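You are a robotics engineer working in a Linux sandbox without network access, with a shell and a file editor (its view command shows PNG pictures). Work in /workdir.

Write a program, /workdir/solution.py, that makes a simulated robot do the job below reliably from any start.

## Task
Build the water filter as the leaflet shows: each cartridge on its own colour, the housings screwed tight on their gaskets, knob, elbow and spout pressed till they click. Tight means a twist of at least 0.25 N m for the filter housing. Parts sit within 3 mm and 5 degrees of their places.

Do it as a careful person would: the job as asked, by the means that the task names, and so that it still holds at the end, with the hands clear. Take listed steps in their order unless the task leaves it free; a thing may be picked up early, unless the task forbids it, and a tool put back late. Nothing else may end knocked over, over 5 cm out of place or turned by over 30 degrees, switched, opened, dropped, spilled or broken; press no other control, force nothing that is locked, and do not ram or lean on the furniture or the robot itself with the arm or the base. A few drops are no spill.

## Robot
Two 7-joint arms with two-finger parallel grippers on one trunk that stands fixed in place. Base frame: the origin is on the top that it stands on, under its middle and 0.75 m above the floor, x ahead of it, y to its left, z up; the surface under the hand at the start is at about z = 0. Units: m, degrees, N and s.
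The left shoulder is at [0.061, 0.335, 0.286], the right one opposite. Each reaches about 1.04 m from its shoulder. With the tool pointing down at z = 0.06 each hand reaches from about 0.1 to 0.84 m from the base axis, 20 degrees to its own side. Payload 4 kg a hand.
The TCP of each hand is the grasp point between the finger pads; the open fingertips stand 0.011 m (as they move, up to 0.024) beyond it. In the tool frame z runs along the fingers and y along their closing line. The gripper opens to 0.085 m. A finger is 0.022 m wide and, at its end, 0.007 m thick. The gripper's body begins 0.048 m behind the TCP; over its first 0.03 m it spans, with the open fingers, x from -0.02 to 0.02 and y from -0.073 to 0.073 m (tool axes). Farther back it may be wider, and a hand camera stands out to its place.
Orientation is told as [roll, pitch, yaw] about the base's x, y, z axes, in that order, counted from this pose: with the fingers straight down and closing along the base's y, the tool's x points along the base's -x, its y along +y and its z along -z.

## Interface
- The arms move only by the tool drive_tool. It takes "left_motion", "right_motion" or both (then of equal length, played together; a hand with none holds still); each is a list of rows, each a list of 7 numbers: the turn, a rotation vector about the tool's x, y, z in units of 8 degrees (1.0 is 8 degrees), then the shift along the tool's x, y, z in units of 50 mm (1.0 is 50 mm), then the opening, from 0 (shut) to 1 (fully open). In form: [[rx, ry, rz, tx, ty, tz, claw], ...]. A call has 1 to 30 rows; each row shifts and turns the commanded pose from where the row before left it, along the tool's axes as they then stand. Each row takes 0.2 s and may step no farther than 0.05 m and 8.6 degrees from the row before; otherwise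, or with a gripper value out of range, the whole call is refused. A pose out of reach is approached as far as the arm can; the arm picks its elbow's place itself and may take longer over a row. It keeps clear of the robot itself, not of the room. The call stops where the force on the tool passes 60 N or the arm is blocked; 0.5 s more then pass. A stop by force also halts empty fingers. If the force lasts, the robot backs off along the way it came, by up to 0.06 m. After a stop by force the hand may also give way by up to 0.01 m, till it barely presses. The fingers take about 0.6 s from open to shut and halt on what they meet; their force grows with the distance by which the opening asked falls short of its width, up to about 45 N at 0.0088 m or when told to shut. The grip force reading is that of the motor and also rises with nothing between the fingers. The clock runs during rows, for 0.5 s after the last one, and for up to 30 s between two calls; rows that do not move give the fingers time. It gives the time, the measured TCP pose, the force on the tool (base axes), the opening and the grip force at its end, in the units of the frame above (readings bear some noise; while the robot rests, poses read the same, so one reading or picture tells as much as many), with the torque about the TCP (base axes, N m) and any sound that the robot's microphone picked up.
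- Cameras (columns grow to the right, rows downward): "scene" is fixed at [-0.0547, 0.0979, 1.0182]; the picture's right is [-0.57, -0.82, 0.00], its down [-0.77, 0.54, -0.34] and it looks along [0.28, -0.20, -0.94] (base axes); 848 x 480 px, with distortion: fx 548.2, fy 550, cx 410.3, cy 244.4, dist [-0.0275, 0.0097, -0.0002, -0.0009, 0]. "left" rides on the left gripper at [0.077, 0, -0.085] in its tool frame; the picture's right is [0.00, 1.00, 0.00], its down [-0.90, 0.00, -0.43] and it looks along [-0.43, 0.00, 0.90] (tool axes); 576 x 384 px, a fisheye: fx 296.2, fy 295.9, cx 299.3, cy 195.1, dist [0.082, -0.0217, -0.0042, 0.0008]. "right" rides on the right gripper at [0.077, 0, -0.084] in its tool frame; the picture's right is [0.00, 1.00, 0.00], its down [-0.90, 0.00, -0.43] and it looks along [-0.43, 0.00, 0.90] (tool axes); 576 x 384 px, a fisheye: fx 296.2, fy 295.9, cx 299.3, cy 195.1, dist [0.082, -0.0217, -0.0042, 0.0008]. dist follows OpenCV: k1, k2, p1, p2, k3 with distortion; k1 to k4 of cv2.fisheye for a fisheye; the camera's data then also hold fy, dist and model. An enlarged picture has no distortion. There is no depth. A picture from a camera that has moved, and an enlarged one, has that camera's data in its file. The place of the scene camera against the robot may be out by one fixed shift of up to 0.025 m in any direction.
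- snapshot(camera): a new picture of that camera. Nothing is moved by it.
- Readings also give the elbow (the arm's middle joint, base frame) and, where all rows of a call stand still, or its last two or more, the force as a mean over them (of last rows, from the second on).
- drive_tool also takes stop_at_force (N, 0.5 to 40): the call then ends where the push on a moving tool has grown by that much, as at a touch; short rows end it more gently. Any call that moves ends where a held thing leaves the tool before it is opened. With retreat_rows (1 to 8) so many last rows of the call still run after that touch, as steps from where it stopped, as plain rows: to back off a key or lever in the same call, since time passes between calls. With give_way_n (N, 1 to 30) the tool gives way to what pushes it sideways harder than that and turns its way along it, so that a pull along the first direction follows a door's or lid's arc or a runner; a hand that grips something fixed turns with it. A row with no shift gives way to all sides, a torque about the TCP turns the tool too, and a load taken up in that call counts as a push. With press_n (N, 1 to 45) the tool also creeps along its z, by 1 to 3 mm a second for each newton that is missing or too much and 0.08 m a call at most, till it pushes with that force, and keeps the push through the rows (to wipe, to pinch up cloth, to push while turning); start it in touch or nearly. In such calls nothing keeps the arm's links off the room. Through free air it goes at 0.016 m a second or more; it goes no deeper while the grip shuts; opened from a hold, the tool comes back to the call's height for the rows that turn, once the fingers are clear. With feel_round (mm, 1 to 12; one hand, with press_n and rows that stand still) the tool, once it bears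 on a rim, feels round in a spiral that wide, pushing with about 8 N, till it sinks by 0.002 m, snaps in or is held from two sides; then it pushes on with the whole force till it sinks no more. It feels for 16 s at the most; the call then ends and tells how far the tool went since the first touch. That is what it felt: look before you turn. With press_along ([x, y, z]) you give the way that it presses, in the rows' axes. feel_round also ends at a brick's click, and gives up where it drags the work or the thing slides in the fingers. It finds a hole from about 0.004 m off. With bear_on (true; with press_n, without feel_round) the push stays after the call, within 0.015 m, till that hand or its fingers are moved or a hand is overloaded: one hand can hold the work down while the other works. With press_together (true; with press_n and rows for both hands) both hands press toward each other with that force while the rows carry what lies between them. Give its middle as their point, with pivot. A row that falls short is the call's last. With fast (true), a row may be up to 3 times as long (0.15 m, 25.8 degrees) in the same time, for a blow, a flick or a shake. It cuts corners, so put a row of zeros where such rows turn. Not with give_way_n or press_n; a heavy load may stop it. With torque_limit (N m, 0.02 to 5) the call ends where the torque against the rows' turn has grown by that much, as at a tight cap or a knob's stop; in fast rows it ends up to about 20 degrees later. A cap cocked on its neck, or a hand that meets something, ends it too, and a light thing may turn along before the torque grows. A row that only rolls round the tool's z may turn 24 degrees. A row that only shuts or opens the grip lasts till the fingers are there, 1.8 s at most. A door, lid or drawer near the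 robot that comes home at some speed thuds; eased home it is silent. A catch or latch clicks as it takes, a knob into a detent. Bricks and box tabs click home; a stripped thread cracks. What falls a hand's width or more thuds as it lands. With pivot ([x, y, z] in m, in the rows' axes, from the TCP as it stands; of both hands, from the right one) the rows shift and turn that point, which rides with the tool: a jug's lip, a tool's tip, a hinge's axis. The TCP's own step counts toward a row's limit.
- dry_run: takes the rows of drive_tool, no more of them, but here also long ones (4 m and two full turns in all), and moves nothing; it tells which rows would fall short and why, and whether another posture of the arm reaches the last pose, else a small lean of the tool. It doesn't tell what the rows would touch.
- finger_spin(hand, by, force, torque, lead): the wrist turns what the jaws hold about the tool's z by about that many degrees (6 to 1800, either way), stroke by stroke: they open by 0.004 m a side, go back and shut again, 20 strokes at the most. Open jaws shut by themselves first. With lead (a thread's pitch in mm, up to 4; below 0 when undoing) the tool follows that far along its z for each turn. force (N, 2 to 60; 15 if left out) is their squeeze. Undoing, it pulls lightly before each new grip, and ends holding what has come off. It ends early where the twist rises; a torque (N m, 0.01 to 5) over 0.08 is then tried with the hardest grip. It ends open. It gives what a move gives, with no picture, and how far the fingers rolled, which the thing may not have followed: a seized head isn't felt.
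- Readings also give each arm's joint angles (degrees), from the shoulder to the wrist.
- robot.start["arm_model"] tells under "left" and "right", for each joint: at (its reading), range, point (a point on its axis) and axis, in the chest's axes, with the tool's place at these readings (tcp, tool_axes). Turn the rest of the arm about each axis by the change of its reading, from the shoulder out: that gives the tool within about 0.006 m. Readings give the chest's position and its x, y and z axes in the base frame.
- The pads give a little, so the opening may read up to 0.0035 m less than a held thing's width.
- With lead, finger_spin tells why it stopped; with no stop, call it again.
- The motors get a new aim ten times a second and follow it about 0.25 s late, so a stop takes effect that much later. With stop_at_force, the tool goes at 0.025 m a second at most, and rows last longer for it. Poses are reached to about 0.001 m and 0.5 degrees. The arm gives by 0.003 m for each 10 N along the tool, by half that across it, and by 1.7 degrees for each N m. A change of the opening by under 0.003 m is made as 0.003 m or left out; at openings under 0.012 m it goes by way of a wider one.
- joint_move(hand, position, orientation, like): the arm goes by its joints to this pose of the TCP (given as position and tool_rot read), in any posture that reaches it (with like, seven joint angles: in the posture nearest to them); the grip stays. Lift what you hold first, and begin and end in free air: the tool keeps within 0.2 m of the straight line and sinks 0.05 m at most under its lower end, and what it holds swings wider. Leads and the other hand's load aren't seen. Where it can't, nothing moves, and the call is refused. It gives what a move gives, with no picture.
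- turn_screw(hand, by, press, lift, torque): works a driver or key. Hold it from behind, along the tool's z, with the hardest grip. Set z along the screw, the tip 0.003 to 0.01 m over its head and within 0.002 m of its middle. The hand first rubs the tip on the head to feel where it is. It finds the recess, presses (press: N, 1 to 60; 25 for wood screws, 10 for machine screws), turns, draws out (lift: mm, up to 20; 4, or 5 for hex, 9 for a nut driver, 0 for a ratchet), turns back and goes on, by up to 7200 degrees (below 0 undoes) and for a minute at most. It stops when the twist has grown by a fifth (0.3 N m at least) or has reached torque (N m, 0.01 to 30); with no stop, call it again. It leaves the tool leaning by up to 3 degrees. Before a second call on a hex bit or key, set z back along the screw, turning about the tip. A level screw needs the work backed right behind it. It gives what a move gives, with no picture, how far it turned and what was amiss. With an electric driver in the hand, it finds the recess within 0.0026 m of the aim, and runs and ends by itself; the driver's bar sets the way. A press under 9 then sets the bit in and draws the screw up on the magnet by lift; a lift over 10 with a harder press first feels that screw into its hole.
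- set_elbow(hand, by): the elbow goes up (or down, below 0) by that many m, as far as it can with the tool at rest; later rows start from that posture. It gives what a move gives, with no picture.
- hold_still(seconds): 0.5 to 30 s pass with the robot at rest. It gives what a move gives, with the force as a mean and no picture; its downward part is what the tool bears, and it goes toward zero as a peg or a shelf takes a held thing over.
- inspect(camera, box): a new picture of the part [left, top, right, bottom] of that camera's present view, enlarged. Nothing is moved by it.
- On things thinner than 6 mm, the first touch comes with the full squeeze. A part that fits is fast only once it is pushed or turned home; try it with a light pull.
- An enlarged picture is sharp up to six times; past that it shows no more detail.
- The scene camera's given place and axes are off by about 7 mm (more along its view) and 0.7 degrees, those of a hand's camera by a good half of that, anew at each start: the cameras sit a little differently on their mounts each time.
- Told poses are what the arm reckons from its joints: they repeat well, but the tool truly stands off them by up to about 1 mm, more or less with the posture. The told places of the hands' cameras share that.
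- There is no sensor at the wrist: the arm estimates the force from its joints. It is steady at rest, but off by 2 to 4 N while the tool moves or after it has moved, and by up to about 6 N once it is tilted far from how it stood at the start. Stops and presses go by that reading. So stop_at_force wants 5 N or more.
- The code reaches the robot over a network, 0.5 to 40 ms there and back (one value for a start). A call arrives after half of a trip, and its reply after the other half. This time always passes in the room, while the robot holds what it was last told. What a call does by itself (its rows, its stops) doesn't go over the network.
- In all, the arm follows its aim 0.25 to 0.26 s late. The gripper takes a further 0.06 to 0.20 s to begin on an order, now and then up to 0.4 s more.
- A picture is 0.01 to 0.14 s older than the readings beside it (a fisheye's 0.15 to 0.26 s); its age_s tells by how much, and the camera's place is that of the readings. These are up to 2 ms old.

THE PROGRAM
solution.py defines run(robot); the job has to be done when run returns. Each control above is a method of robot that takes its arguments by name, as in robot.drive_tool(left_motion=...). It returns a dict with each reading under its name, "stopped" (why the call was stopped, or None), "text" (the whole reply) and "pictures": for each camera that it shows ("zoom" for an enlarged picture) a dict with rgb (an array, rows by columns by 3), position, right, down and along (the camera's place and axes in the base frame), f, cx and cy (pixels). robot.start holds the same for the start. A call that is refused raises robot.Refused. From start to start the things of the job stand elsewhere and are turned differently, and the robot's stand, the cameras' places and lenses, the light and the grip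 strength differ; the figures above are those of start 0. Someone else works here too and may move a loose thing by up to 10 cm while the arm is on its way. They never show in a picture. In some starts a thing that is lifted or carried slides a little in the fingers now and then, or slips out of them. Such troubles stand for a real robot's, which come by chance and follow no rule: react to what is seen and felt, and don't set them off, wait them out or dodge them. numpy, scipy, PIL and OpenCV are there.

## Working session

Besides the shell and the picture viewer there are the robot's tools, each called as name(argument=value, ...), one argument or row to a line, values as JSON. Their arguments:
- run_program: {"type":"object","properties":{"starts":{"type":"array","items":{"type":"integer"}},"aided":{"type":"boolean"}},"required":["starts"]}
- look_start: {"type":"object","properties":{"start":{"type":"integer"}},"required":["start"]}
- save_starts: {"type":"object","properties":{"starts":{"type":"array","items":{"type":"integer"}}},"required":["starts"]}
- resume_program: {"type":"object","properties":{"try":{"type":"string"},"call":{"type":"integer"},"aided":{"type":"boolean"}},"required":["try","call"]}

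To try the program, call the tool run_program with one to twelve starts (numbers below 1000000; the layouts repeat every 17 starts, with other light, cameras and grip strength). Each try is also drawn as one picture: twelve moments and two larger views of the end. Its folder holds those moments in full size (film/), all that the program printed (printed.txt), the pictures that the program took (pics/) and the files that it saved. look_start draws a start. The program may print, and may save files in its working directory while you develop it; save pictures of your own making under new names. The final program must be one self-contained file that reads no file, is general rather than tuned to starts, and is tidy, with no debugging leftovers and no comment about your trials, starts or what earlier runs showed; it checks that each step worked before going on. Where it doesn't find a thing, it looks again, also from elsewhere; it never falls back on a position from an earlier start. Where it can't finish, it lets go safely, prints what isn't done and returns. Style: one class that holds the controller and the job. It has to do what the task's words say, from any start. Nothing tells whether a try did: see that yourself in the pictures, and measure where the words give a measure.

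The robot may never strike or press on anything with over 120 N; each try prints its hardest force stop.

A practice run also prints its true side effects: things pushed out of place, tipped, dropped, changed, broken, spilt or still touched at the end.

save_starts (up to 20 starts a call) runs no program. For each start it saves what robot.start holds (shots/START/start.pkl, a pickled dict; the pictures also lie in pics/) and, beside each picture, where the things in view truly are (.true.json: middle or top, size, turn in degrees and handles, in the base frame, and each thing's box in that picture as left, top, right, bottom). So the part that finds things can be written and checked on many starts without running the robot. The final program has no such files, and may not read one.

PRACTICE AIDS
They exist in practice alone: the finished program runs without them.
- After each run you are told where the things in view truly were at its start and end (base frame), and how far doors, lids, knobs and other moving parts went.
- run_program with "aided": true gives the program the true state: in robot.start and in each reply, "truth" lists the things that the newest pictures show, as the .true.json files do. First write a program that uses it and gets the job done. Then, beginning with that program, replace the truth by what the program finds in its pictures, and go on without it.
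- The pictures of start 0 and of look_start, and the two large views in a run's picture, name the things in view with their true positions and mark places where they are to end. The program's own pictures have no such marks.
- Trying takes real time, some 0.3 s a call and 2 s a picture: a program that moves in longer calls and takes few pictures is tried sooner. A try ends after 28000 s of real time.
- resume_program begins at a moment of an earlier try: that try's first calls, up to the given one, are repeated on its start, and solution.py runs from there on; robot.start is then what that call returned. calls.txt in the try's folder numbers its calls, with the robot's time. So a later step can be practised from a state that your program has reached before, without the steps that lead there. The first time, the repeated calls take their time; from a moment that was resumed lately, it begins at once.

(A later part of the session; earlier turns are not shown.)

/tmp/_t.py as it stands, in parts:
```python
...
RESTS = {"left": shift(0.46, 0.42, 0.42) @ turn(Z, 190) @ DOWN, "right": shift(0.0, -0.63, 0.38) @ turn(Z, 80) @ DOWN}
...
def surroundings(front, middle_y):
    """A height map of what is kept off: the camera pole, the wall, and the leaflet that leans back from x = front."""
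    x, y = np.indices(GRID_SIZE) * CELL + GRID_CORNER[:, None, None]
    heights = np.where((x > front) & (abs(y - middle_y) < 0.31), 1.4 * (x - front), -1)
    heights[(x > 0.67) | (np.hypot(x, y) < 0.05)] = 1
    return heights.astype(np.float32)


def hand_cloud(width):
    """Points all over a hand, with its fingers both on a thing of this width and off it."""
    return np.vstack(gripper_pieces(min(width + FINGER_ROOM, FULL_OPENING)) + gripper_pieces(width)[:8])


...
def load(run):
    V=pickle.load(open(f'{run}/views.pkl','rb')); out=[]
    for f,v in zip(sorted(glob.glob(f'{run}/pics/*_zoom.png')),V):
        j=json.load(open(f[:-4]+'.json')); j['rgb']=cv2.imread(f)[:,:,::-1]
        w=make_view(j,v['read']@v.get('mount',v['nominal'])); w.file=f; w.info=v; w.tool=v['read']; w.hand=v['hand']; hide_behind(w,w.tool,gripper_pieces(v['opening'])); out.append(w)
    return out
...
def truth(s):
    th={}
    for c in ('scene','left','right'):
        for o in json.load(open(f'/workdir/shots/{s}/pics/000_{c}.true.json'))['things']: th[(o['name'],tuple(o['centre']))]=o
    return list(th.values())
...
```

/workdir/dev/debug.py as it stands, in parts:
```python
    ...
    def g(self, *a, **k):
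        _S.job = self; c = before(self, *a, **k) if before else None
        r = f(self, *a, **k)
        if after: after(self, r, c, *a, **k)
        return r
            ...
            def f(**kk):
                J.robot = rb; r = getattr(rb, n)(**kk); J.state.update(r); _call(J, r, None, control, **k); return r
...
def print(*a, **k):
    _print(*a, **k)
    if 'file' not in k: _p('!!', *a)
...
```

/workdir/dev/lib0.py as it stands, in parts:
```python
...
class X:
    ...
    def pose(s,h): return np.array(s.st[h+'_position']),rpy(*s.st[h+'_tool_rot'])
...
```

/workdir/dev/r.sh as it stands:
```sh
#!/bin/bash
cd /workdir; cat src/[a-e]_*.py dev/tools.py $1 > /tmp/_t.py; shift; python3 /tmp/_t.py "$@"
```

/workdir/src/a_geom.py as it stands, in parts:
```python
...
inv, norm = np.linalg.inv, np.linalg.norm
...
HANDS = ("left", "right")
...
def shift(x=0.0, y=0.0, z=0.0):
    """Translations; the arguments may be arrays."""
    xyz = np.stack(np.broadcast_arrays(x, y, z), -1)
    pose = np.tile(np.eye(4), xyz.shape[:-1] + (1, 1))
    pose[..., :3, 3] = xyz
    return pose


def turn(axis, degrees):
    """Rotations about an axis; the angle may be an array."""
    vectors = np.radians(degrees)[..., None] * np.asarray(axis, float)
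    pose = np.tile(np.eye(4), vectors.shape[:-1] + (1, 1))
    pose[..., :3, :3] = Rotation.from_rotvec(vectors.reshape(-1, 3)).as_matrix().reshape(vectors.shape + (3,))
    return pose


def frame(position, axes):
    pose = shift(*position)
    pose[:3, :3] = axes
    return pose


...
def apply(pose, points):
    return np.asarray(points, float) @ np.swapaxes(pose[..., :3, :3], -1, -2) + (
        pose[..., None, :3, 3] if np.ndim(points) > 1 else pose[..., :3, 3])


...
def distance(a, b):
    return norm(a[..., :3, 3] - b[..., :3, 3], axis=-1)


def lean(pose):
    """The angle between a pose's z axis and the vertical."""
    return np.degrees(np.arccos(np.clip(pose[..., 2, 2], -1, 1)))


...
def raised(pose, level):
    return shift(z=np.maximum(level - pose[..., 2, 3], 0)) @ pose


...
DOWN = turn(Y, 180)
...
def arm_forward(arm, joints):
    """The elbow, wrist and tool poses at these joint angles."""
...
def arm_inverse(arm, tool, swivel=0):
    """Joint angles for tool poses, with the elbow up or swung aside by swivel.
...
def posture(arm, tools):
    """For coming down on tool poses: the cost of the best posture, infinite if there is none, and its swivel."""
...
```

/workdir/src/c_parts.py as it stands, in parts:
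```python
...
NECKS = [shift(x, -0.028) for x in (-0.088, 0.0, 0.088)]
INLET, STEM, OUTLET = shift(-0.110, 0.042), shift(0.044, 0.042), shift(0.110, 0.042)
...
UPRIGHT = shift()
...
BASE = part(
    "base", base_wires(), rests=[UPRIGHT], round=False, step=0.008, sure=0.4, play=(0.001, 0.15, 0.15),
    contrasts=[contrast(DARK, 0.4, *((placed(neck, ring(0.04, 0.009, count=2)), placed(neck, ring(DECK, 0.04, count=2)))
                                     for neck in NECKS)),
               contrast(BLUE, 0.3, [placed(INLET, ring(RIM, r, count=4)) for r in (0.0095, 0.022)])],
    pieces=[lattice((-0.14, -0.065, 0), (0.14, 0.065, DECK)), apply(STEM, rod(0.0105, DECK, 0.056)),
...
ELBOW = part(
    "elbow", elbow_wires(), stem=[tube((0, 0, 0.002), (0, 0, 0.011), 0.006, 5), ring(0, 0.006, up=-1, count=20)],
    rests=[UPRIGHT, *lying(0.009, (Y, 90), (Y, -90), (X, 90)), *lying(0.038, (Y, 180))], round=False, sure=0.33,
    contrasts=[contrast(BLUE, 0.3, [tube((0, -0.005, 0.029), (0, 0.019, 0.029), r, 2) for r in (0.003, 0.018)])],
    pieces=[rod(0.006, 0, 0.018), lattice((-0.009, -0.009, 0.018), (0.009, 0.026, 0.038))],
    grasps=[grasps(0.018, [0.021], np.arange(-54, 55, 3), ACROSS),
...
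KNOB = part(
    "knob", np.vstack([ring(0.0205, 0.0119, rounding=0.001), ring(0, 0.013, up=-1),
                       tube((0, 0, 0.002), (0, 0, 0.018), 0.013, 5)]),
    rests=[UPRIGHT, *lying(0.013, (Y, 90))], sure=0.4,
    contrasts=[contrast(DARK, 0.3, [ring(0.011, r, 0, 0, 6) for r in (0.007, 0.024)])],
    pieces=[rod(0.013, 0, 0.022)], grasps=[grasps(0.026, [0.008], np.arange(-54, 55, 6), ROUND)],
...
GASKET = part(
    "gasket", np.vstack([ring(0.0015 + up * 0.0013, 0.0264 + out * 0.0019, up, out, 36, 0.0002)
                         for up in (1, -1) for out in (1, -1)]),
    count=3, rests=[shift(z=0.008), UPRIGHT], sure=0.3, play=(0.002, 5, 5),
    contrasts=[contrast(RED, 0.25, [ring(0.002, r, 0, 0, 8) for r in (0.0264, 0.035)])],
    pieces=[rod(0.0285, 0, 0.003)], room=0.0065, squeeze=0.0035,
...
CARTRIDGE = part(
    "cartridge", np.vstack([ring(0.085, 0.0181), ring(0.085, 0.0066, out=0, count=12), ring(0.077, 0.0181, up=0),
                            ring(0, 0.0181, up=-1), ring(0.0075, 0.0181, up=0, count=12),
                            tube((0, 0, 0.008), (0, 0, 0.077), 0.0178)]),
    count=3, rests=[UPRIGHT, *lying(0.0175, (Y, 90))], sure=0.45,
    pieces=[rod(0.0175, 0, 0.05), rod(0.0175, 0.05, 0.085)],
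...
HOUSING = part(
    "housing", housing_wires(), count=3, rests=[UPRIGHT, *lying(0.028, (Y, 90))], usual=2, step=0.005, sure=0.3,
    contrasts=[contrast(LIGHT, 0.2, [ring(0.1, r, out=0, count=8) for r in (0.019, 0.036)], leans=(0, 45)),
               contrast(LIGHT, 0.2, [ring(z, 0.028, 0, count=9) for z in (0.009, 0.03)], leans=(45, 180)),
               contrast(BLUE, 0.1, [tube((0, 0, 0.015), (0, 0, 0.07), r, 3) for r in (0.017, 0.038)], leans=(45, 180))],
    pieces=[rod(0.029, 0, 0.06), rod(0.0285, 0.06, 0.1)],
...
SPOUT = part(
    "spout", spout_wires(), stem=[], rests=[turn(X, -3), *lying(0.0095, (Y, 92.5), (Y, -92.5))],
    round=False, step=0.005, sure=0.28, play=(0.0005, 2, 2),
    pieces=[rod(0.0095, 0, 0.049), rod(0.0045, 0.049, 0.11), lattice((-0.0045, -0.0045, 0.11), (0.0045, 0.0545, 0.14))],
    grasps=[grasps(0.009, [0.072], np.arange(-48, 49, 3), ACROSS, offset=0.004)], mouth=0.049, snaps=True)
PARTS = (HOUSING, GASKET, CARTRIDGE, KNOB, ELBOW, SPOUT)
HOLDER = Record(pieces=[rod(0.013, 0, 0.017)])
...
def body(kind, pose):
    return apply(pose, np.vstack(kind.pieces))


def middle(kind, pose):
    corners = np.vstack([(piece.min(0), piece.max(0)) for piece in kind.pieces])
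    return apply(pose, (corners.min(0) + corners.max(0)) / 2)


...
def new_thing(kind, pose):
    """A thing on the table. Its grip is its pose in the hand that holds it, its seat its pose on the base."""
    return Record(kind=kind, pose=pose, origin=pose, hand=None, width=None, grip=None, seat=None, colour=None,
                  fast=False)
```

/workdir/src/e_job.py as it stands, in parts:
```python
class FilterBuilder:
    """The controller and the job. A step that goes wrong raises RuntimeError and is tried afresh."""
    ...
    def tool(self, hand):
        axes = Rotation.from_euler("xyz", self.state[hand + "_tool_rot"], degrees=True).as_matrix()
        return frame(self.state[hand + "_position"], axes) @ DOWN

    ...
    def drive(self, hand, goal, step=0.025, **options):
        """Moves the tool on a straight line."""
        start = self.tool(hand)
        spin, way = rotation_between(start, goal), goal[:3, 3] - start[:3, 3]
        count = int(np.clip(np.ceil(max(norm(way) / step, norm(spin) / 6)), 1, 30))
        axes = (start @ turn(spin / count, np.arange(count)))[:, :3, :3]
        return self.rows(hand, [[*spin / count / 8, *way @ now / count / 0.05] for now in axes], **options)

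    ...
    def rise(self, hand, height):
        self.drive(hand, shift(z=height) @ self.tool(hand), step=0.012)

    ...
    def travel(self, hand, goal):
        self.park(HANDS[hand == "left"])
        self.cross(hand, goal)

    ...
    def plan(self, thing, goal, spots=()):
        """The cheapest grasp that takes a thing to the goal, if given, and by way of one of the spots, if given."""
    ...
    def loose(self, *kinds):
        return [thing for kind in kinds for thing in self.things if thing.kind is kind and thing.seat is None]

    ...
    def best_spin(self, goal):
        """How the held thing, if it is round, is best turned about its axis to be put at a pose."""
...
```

```bash
cd /workdir && cat > dev/sim.py <<'E'
import time
KN={k.name:k for k in PARTS}
class Mock:
    class Refused(Exception): pass
    def __init__(s,n): s.start=pickle.load(open(f'/workdir/shots/{n}/start.pkl','rb')); s.log=[]
    def put(s,hand,pose,q):
        J=s.J; return {hand+'_position':pose[:3,3].tolist(),hand+'_tool_rot':Rotation.from_matrix((pose@DOWN)[:3,:3]).as_euler('xyz',degrees=True).tolist(),hand+'_joint angles':list(q),'stopped':None,'text':''}
    def joint_move(s,hand,position,orientation,like):
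        s.log.append((hand,np.array(s.J.state[hand+'_joint angles']),np.array(like)))
        return s.put(hand,arm_forward(s.J.arms[hand],like)[2],like)
    def drive_tool(s,left_motion=None,right_motion=None,**o):
        hand='left' if left_motion else 'right'; p=s.J.tool(hand); q=np.array(s.J.state[hand+'_joint angles']); arm=s.J.arms[hand]
        for r in left_motion or right_motion:
            p=p@shift(*np.array(r[3:6])*.05)@frame((0,0,0),Rotation.from_rotvec(np.array(r[:3])*8,degrees=True).as_matrix())
        sw=np.arange(-60,61,5); Q,room=arm_inverse(arm,np.array([p]*len(sw)),sw); q=Q[norm(Q-q,axis=1).argmin()]
        return s.put(hand,p,q)
def world(s,rng):
    m=Mock(s); J=m.J=FilterBuilder(m); T=truth(s); b=[o for o in T if o['name'].endswith('base')][0]
    J.base=new_thing(BASE,shift(*b['centre'][:2])@turn(Z,b['yaw'])); J.things.append(J.base)
    J.ground=surroundings(body(BASE,J.base.pose)[:,0].max()+.012,J.base.pose[1,3])
    for o in sorted(T,key=lambda o:o.get('tilt',0)):
        k=KN.get(o['name'].split()[-1])
        if not k: continue
        P=shift(*o['centre'])@turn(Z,o['yaw'])@shift(*-middle(k,UPRIGHT))
        if o['tilt']>45:
            tr=cKDTree(np.vstack([body(t.kind,t.pose) for t in J.things]))
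            for i in range(100):
                P=shift(*o['centre'])@turn(Z,rng.uniform(0,360))@turn(Y,90)@shift(*-middle(k,UPRIGHT))
                if tr.query(body(k,P)[::5],distance_upper_bound=.02)[0].min()>.006: break
        if o['tilt']<45: P[2,3]=o['foot_top_z'][0]
        J.things.append(new_thing(k,P)); J.things[-1].colour=np.zeros(3)
    for h in HANDS:
        q=arm_inverse(J.arms[h],RESTS[h])[0]; J.state.update(m.put(h,RESTS[h],q))
    return J
STEPS=[(ELBOW, INLET), (KNOB, STEM), *((kind, neck) for kind in (GASKET, CARTRIDGE) for neck in NECKS), *((HOUSING, NECKS[index]) for index in (1, 0, 2)), (SPOUT, OUTLET)]
def seat_it(J,t,seat):
    if lean(t.pose)<10 and t.pose[2,3]<.01 and t.kind.snaps: J.things.append(new_thing(HOLDER,t.pose))
    t.seat=seat@shift(z=t.kind.home); t.pose=J.base.pose@t.seat
def mock_pick(J,p):
    t,h=p.thing,p.hand; pts=body(t.kind,t.pose)
    lift=shift(z=pts[:,2].max()+0.015-apply(t.pose@p.grasp,hand_cloud(p.width))[:,2].min())
    J.travel(h,lift@t.pose@p.grasp); J.drive(h,t.pose@p.grasp); J.state[h+'_gripper_width']=p.width
    t.grip=inv(p.grasp); t.hand,t.width,t.origin,J.load=h,p.width,t.pose,t; J.rise(h,.03)
E
cat dev/sim.py > /tmp/t5.py; cat >> /tmp/t5.py <<'E'
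for s,n in ((4,79),(12,78)):
    J=world(s,np.random.default_rng(0))
    for k,seat in STEPS[:9]: seat_it(J,J.loose(k)[0],seat)
    F=[f for f in pickle.load(open(f'runs/021_start{s}/fits.pkl','rb')) if f['n']==n][0]
    t=min(J.loose(HOUSING),key=lambda t:distance(t.pose,F['pose'])+(lean(t.pose)<45)); t.pose=F['pose']
    goal=J.base.pose@NECKS[0]@shift(z=HOUSING.home); p=J.plan(t,goal); print(s,p.hand,p.cost)
    mock_pick(J,p); print('at pick',np.round(J.state[p.hand+'_joint angles']),J.tool(p.hand)[:3,3])
    spin=J.best_spin(goal); g=J.base.pose@NECKS[0]@shift(z=HOUSING.hover)@spin@inv(t.grip); print('goal',g[:3,3],180-lean(g)); J.robot.log=[]
    try: J.travel(p.hand,g)
    except RuntimeError as e:
        print(e); arm=J.arms[p.hand]; start=J.tool(p.hand); sw=posture(arm,np.array([start,g])); print(sw)
        for level in np.arange(.2,.5,.06): q,room=arm_inverse(arm,raised(np.array([start,g]),level),sw[1]); print(level.round(2),q.round().tolist(),room.round())
    for h,a,b in J.robot.log:
        print(a.round(),b.round()); E_,W,T=arm_forward(J.arms[h],np.linspace(a,b,7)); print(np.hstack([E_[:,:3,3],W[:,:3,3],T[:,:3,3],180-lean(T)[:,None]]).round(2))
print(J.arms)
E
dev/r.sh /tmp/t5.py
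```

```text
4 right 4.860934320790912
at pick [-124.   42.   -0.  121.  -39.   54.  -16.] [ 0.0564 -0.6153  0.0668]
goal [ 0.3028 -0.2935  0.2265] 48.0
[-124.   18.   -0.  111.  -31.   83.  -37.] [-82.  29. -66. 119. -18.  71. 122.]
[[-0.01 -0.44  0.69 -0.15 -0.64  0.49  0.06 -0.62  0.26 41.94]
 [-0.   -0.46  0.68 -0.06 -0.68  0.47  0.14 -0.6   0.25 43.74]
 [ 0.01 -0.47  0.68  0.04 -0.7   0.46  0.2  -0.56  0.25 45.43]
 [ 0.02 -0.49  0.67  0.14 -0.69  0.46  0.26 -0.5   0.24 46.82]
 [ 0.04 -0.51  0.67  0.22 -0.65  0.45  0.29 -0.43  0.25 47.77]
 [ 0.06 -0.52  0.66  0.29 -0.59  0.46  0.31 -0.36  0.25 48.17]
 [ 0.09 -0.53  0.65  0.34 -0.52  0.47  0.3  -0.29  0.26 48.  ]]
12 left 4.41551190336346
at pick [73. 64.  0. 60. -5. 15.  6.] [ 0.3075 -0.4786  0.0703]
goal [ 0.2672 -0.2421  0.2085] 48.00000000000003
[73. 54.  0. 18. -1. 66.  2.] [90. 23.  0. 78. 49. 64. 98.]
[[ 0.16  0.01  0.53  0.25 -0.28  0.63  0.31 -0.48  0.4  41.88]
 [ 0.14  0.02  0.56  0.22 -0.27  0.63  0.3  -0.45  0.39 37.91]
 [ 0.12  0.04  0.59  0.18 -0.26  0.63  0.29 -0.41  0.38 35.99]
 [ 0.1   0.07  0.61  0.15 -0.24  0.63  0.28 -0.37  0.38 36.36]
 [ 0.08  0.1   0.64  0.11 -0.21  0.63  0.27 -0.32  0.38 38.85]
 [ 0.07  0.13  0.66  0.08 -0.18  0.62  0.27 -0.28  0.39 42.93]
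 [ 0.06  0.16  0.67  0.06 -0.14  0.61  0.27 -0.24  0.4  48.  ]]
{'left': namespace(shoulder=array([0.0599, 0.3302, 0.2858]), links=array([0.4208, 0.3144, 0.3095]), sense=array([-1.,  1.,  1.,  1.,  1.,  1.,  1.]), limits=array([[-175.,  175.],
       [-126.,  126.],
       [-175.,  175.],
       [   2.,  145.],
       [-175.,  175.],
       [-117.,  117.],
       [-175.,  175.]])), 'right': namespace(shoulder=array([ 0.0599, -0.3298,  0.2858]), links=array([0.4208, 0.3144, 0.3095]), sense=array([ 1.,  1., -1.,  1., -1.,  1., -1.]), limits=array([[-175.,  175.],
       [-126.,  126.],
       [-175.,  175.],
       [   2.,  145.],
       [-175.,  175.],
       [-117.,  117.],
       [-175.,  175.]]))}
```

```bash
cd /workdir && tail -8 runs/021_start4/calls.txt; cat > solution.py <<'E'
import numpy as np
from scipy.spatial.transform import Rotation
E
cat src/a_geom.py | sed 1,6d >> solution.py; cat >> solution.py <<'E'

def run(robot):
    import pickle
    st=robot.hold_still(seconds=0.5); q0=np.array(st['right_joint angles']); print(q0,st['right_position'])
    arm=Record(shoulder=np.array([0.0599,-0.3298,0.2858]),links=np.array([0.4208,0.3144,0.3095]),sense=np.array([1.,1,-1,1,-1,1,-1]))
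    def go(q,name,like=True):
        p=arm_forward(arm,q)[2]
        try:
            r=robot.joint_move(hand='right',position=p[:3,3].tolist(),orientation=Rotation.from_matrix((p@DOWN)[:3,:3]).as_euler('xyz',degrees=True).tolist(),**(dict(like=list(map(float,q))) if like else {}))
            print(name,'ok',np.round(q),np.round(r['right_joint angles']),r['time_s'],r['stopped']); return True
        except robot.Refused as e: print(name,'refused',np.round(q),e)
    q1=np.array([-82.,29,-66,119,-18,71,122])
    if not go(q1,'whole'):
        for f in (.25,.5,.75,1): go(q0+f*(q1-q0),'part %.2f'%f)
    go(q0,'back')
    q1=np.array([-82.,29,-66,119,-18,71,160]); go(q1,'roll160')
E
```

```text
381 659.3 s hold_still
382 659.3 s inspect
383 660.2 s drive_tool
384 661.0 s drive_tool
385 662.3 s drive_tool
386 664.0 s drive_tool
387 666.4 s drive_tool
388 671.1 s joint_move
```

resume_program(
  try="021_start4",
  call=387,
)

```text
start 4: the program ran to its end; ended at 681 s after 8 calls; force stops 0; side effects: wf housing1 is still touched; picture: runs/022_start4/film.png
truly, at the start (base frame, m): water filter base middle [0.338, -0.2, 0.028], turned 49.0 degrees; housing gasket middle [0.347, 0.021, 0.014], turned 0.0 degrees; sediment cartridge middle [0.247, 0.105, 0.047], turned 0.0 degrees; housing gasket middle [0.347, 0.105, 0.014], turned 0.0 degrees; carbon cartridge middle [0.247, 0.189, 0.047], turned 0.0 degrees; housing gasket middle [0.347, 0.189, 0.014], turned 0.0 degrees; mineral cartridge middle [0.247, 0.021, 0.047], turned 0.0 degrees; filter housing middle [0.253, -0.419, 0.054], turned 180.0 degrees; filter housing middle [0.16, -0.517, 0.028], turned -106.0 degrees; filter housing middle [0.286, -0.6, 0.032], turned -70.0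 degrees; swivel spout middle [0.355, -0.586, 0.073], turned -180.0 degrees; inlet elbow middle [0.355, -0.489, 0.023], turned 180.0 degrees; tap knob middle [0.355, -0.415, 0.015], turned 180.0 degrees; filter housing tray middle [0.305, -0.505, 0.011], turned 180.0 degrees; water filter leaflet middle [0.614, -0.178, 0.133], turned -86.0 degrees; filter cartridge tray middle [0.305, 0.105, 0.006], turned 0.0 degrees
truly, at the end (base frame, m): water filter base middle [0.337, -0.199, 0.028], turned 50.0 degrees; housing gasket middle [0.301, -0.285, 0.032], turned -119.0 degrees; sediment cartridge middle [0.301, -0.284, 0.073], turned -66.0 degrees; housing gasket middle [0.357, -0.218, 0.031], turned -24.0 degrees; carbon cartridge middle [0.357, -0.218, 0.073], turned -61.0 degrees; housing gasket middle [0.415, -0.152, 0.032], turned -18.0 degrees; mineral cartridge middle [0.414, -0.15, 0.073], turned -29.0 degrees; filter housing middle [0.358, -0.217, 0.083], turned -130.0 degrees; filter housing middle [0.314, -0.278, 0.224], turned 72.0 degrees; filter housing middle [0.286, -0.6, 0.032], turned -98.0 degrees; swivel spout middle [0.355, -0.586, 0.073], turned -180.0 degrees; inlet elbow middle [0.227, -0.251, 0.049], turned 50.0 degrees; tap knob middle [0.333, -0.139, 0.053], turned -149.0 degrees; filter housing tray middle [0.305, -0.505, 0.011], turned -180.0 degrees; water filter leaflet middle [0.614, -0.178, 0.133], turned -86.0 degrees
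truly, parts that move: spray bottle trigger turns from 0 (shut) to 20 (open) degrees: -0 at the start, -0 to -0 on the way, -0 at the end
[-120.4   17.6    4.9  111.3  -31.5   83.6  -35.1] [0.0565, -0.6154, 0.2597]
whole refused [-82.  29. -66. 119. -18.  71. 122.] it found no way there; nothing moved
part 0.25 ok [-111.   20.  -13.  113.  -28.   80.    4.] [-109.   20.  -11.  113.  -28.   81.    5.] 670.1 None
part 0.50 ok [-101.   23.  -31.  115.  -25.   77.   43.] [-99.  24. -28. 114. -25.  78.  44.] 672.8 None
part 0.75 ok [-92.  26. -48. 117. -21.  74.  83.] [-90.  27. -46. 116. -21.  74.  83.] 675.5 None
part 1.00 ok [-82.  29. -66. 119. -18.  71. 122.] [-80.  31. -64. 118. -16.  71. 121.] 678.1 None
back refused [-120.   18.    5.  111.  -32.   84.  -35.] it found no way there; nothing moved
roll160 ok [-82.  29. -66. 119. -18.  71. 160.] [-81.  31. -66. 118. -16.  70. 159.] 680.7 None
```

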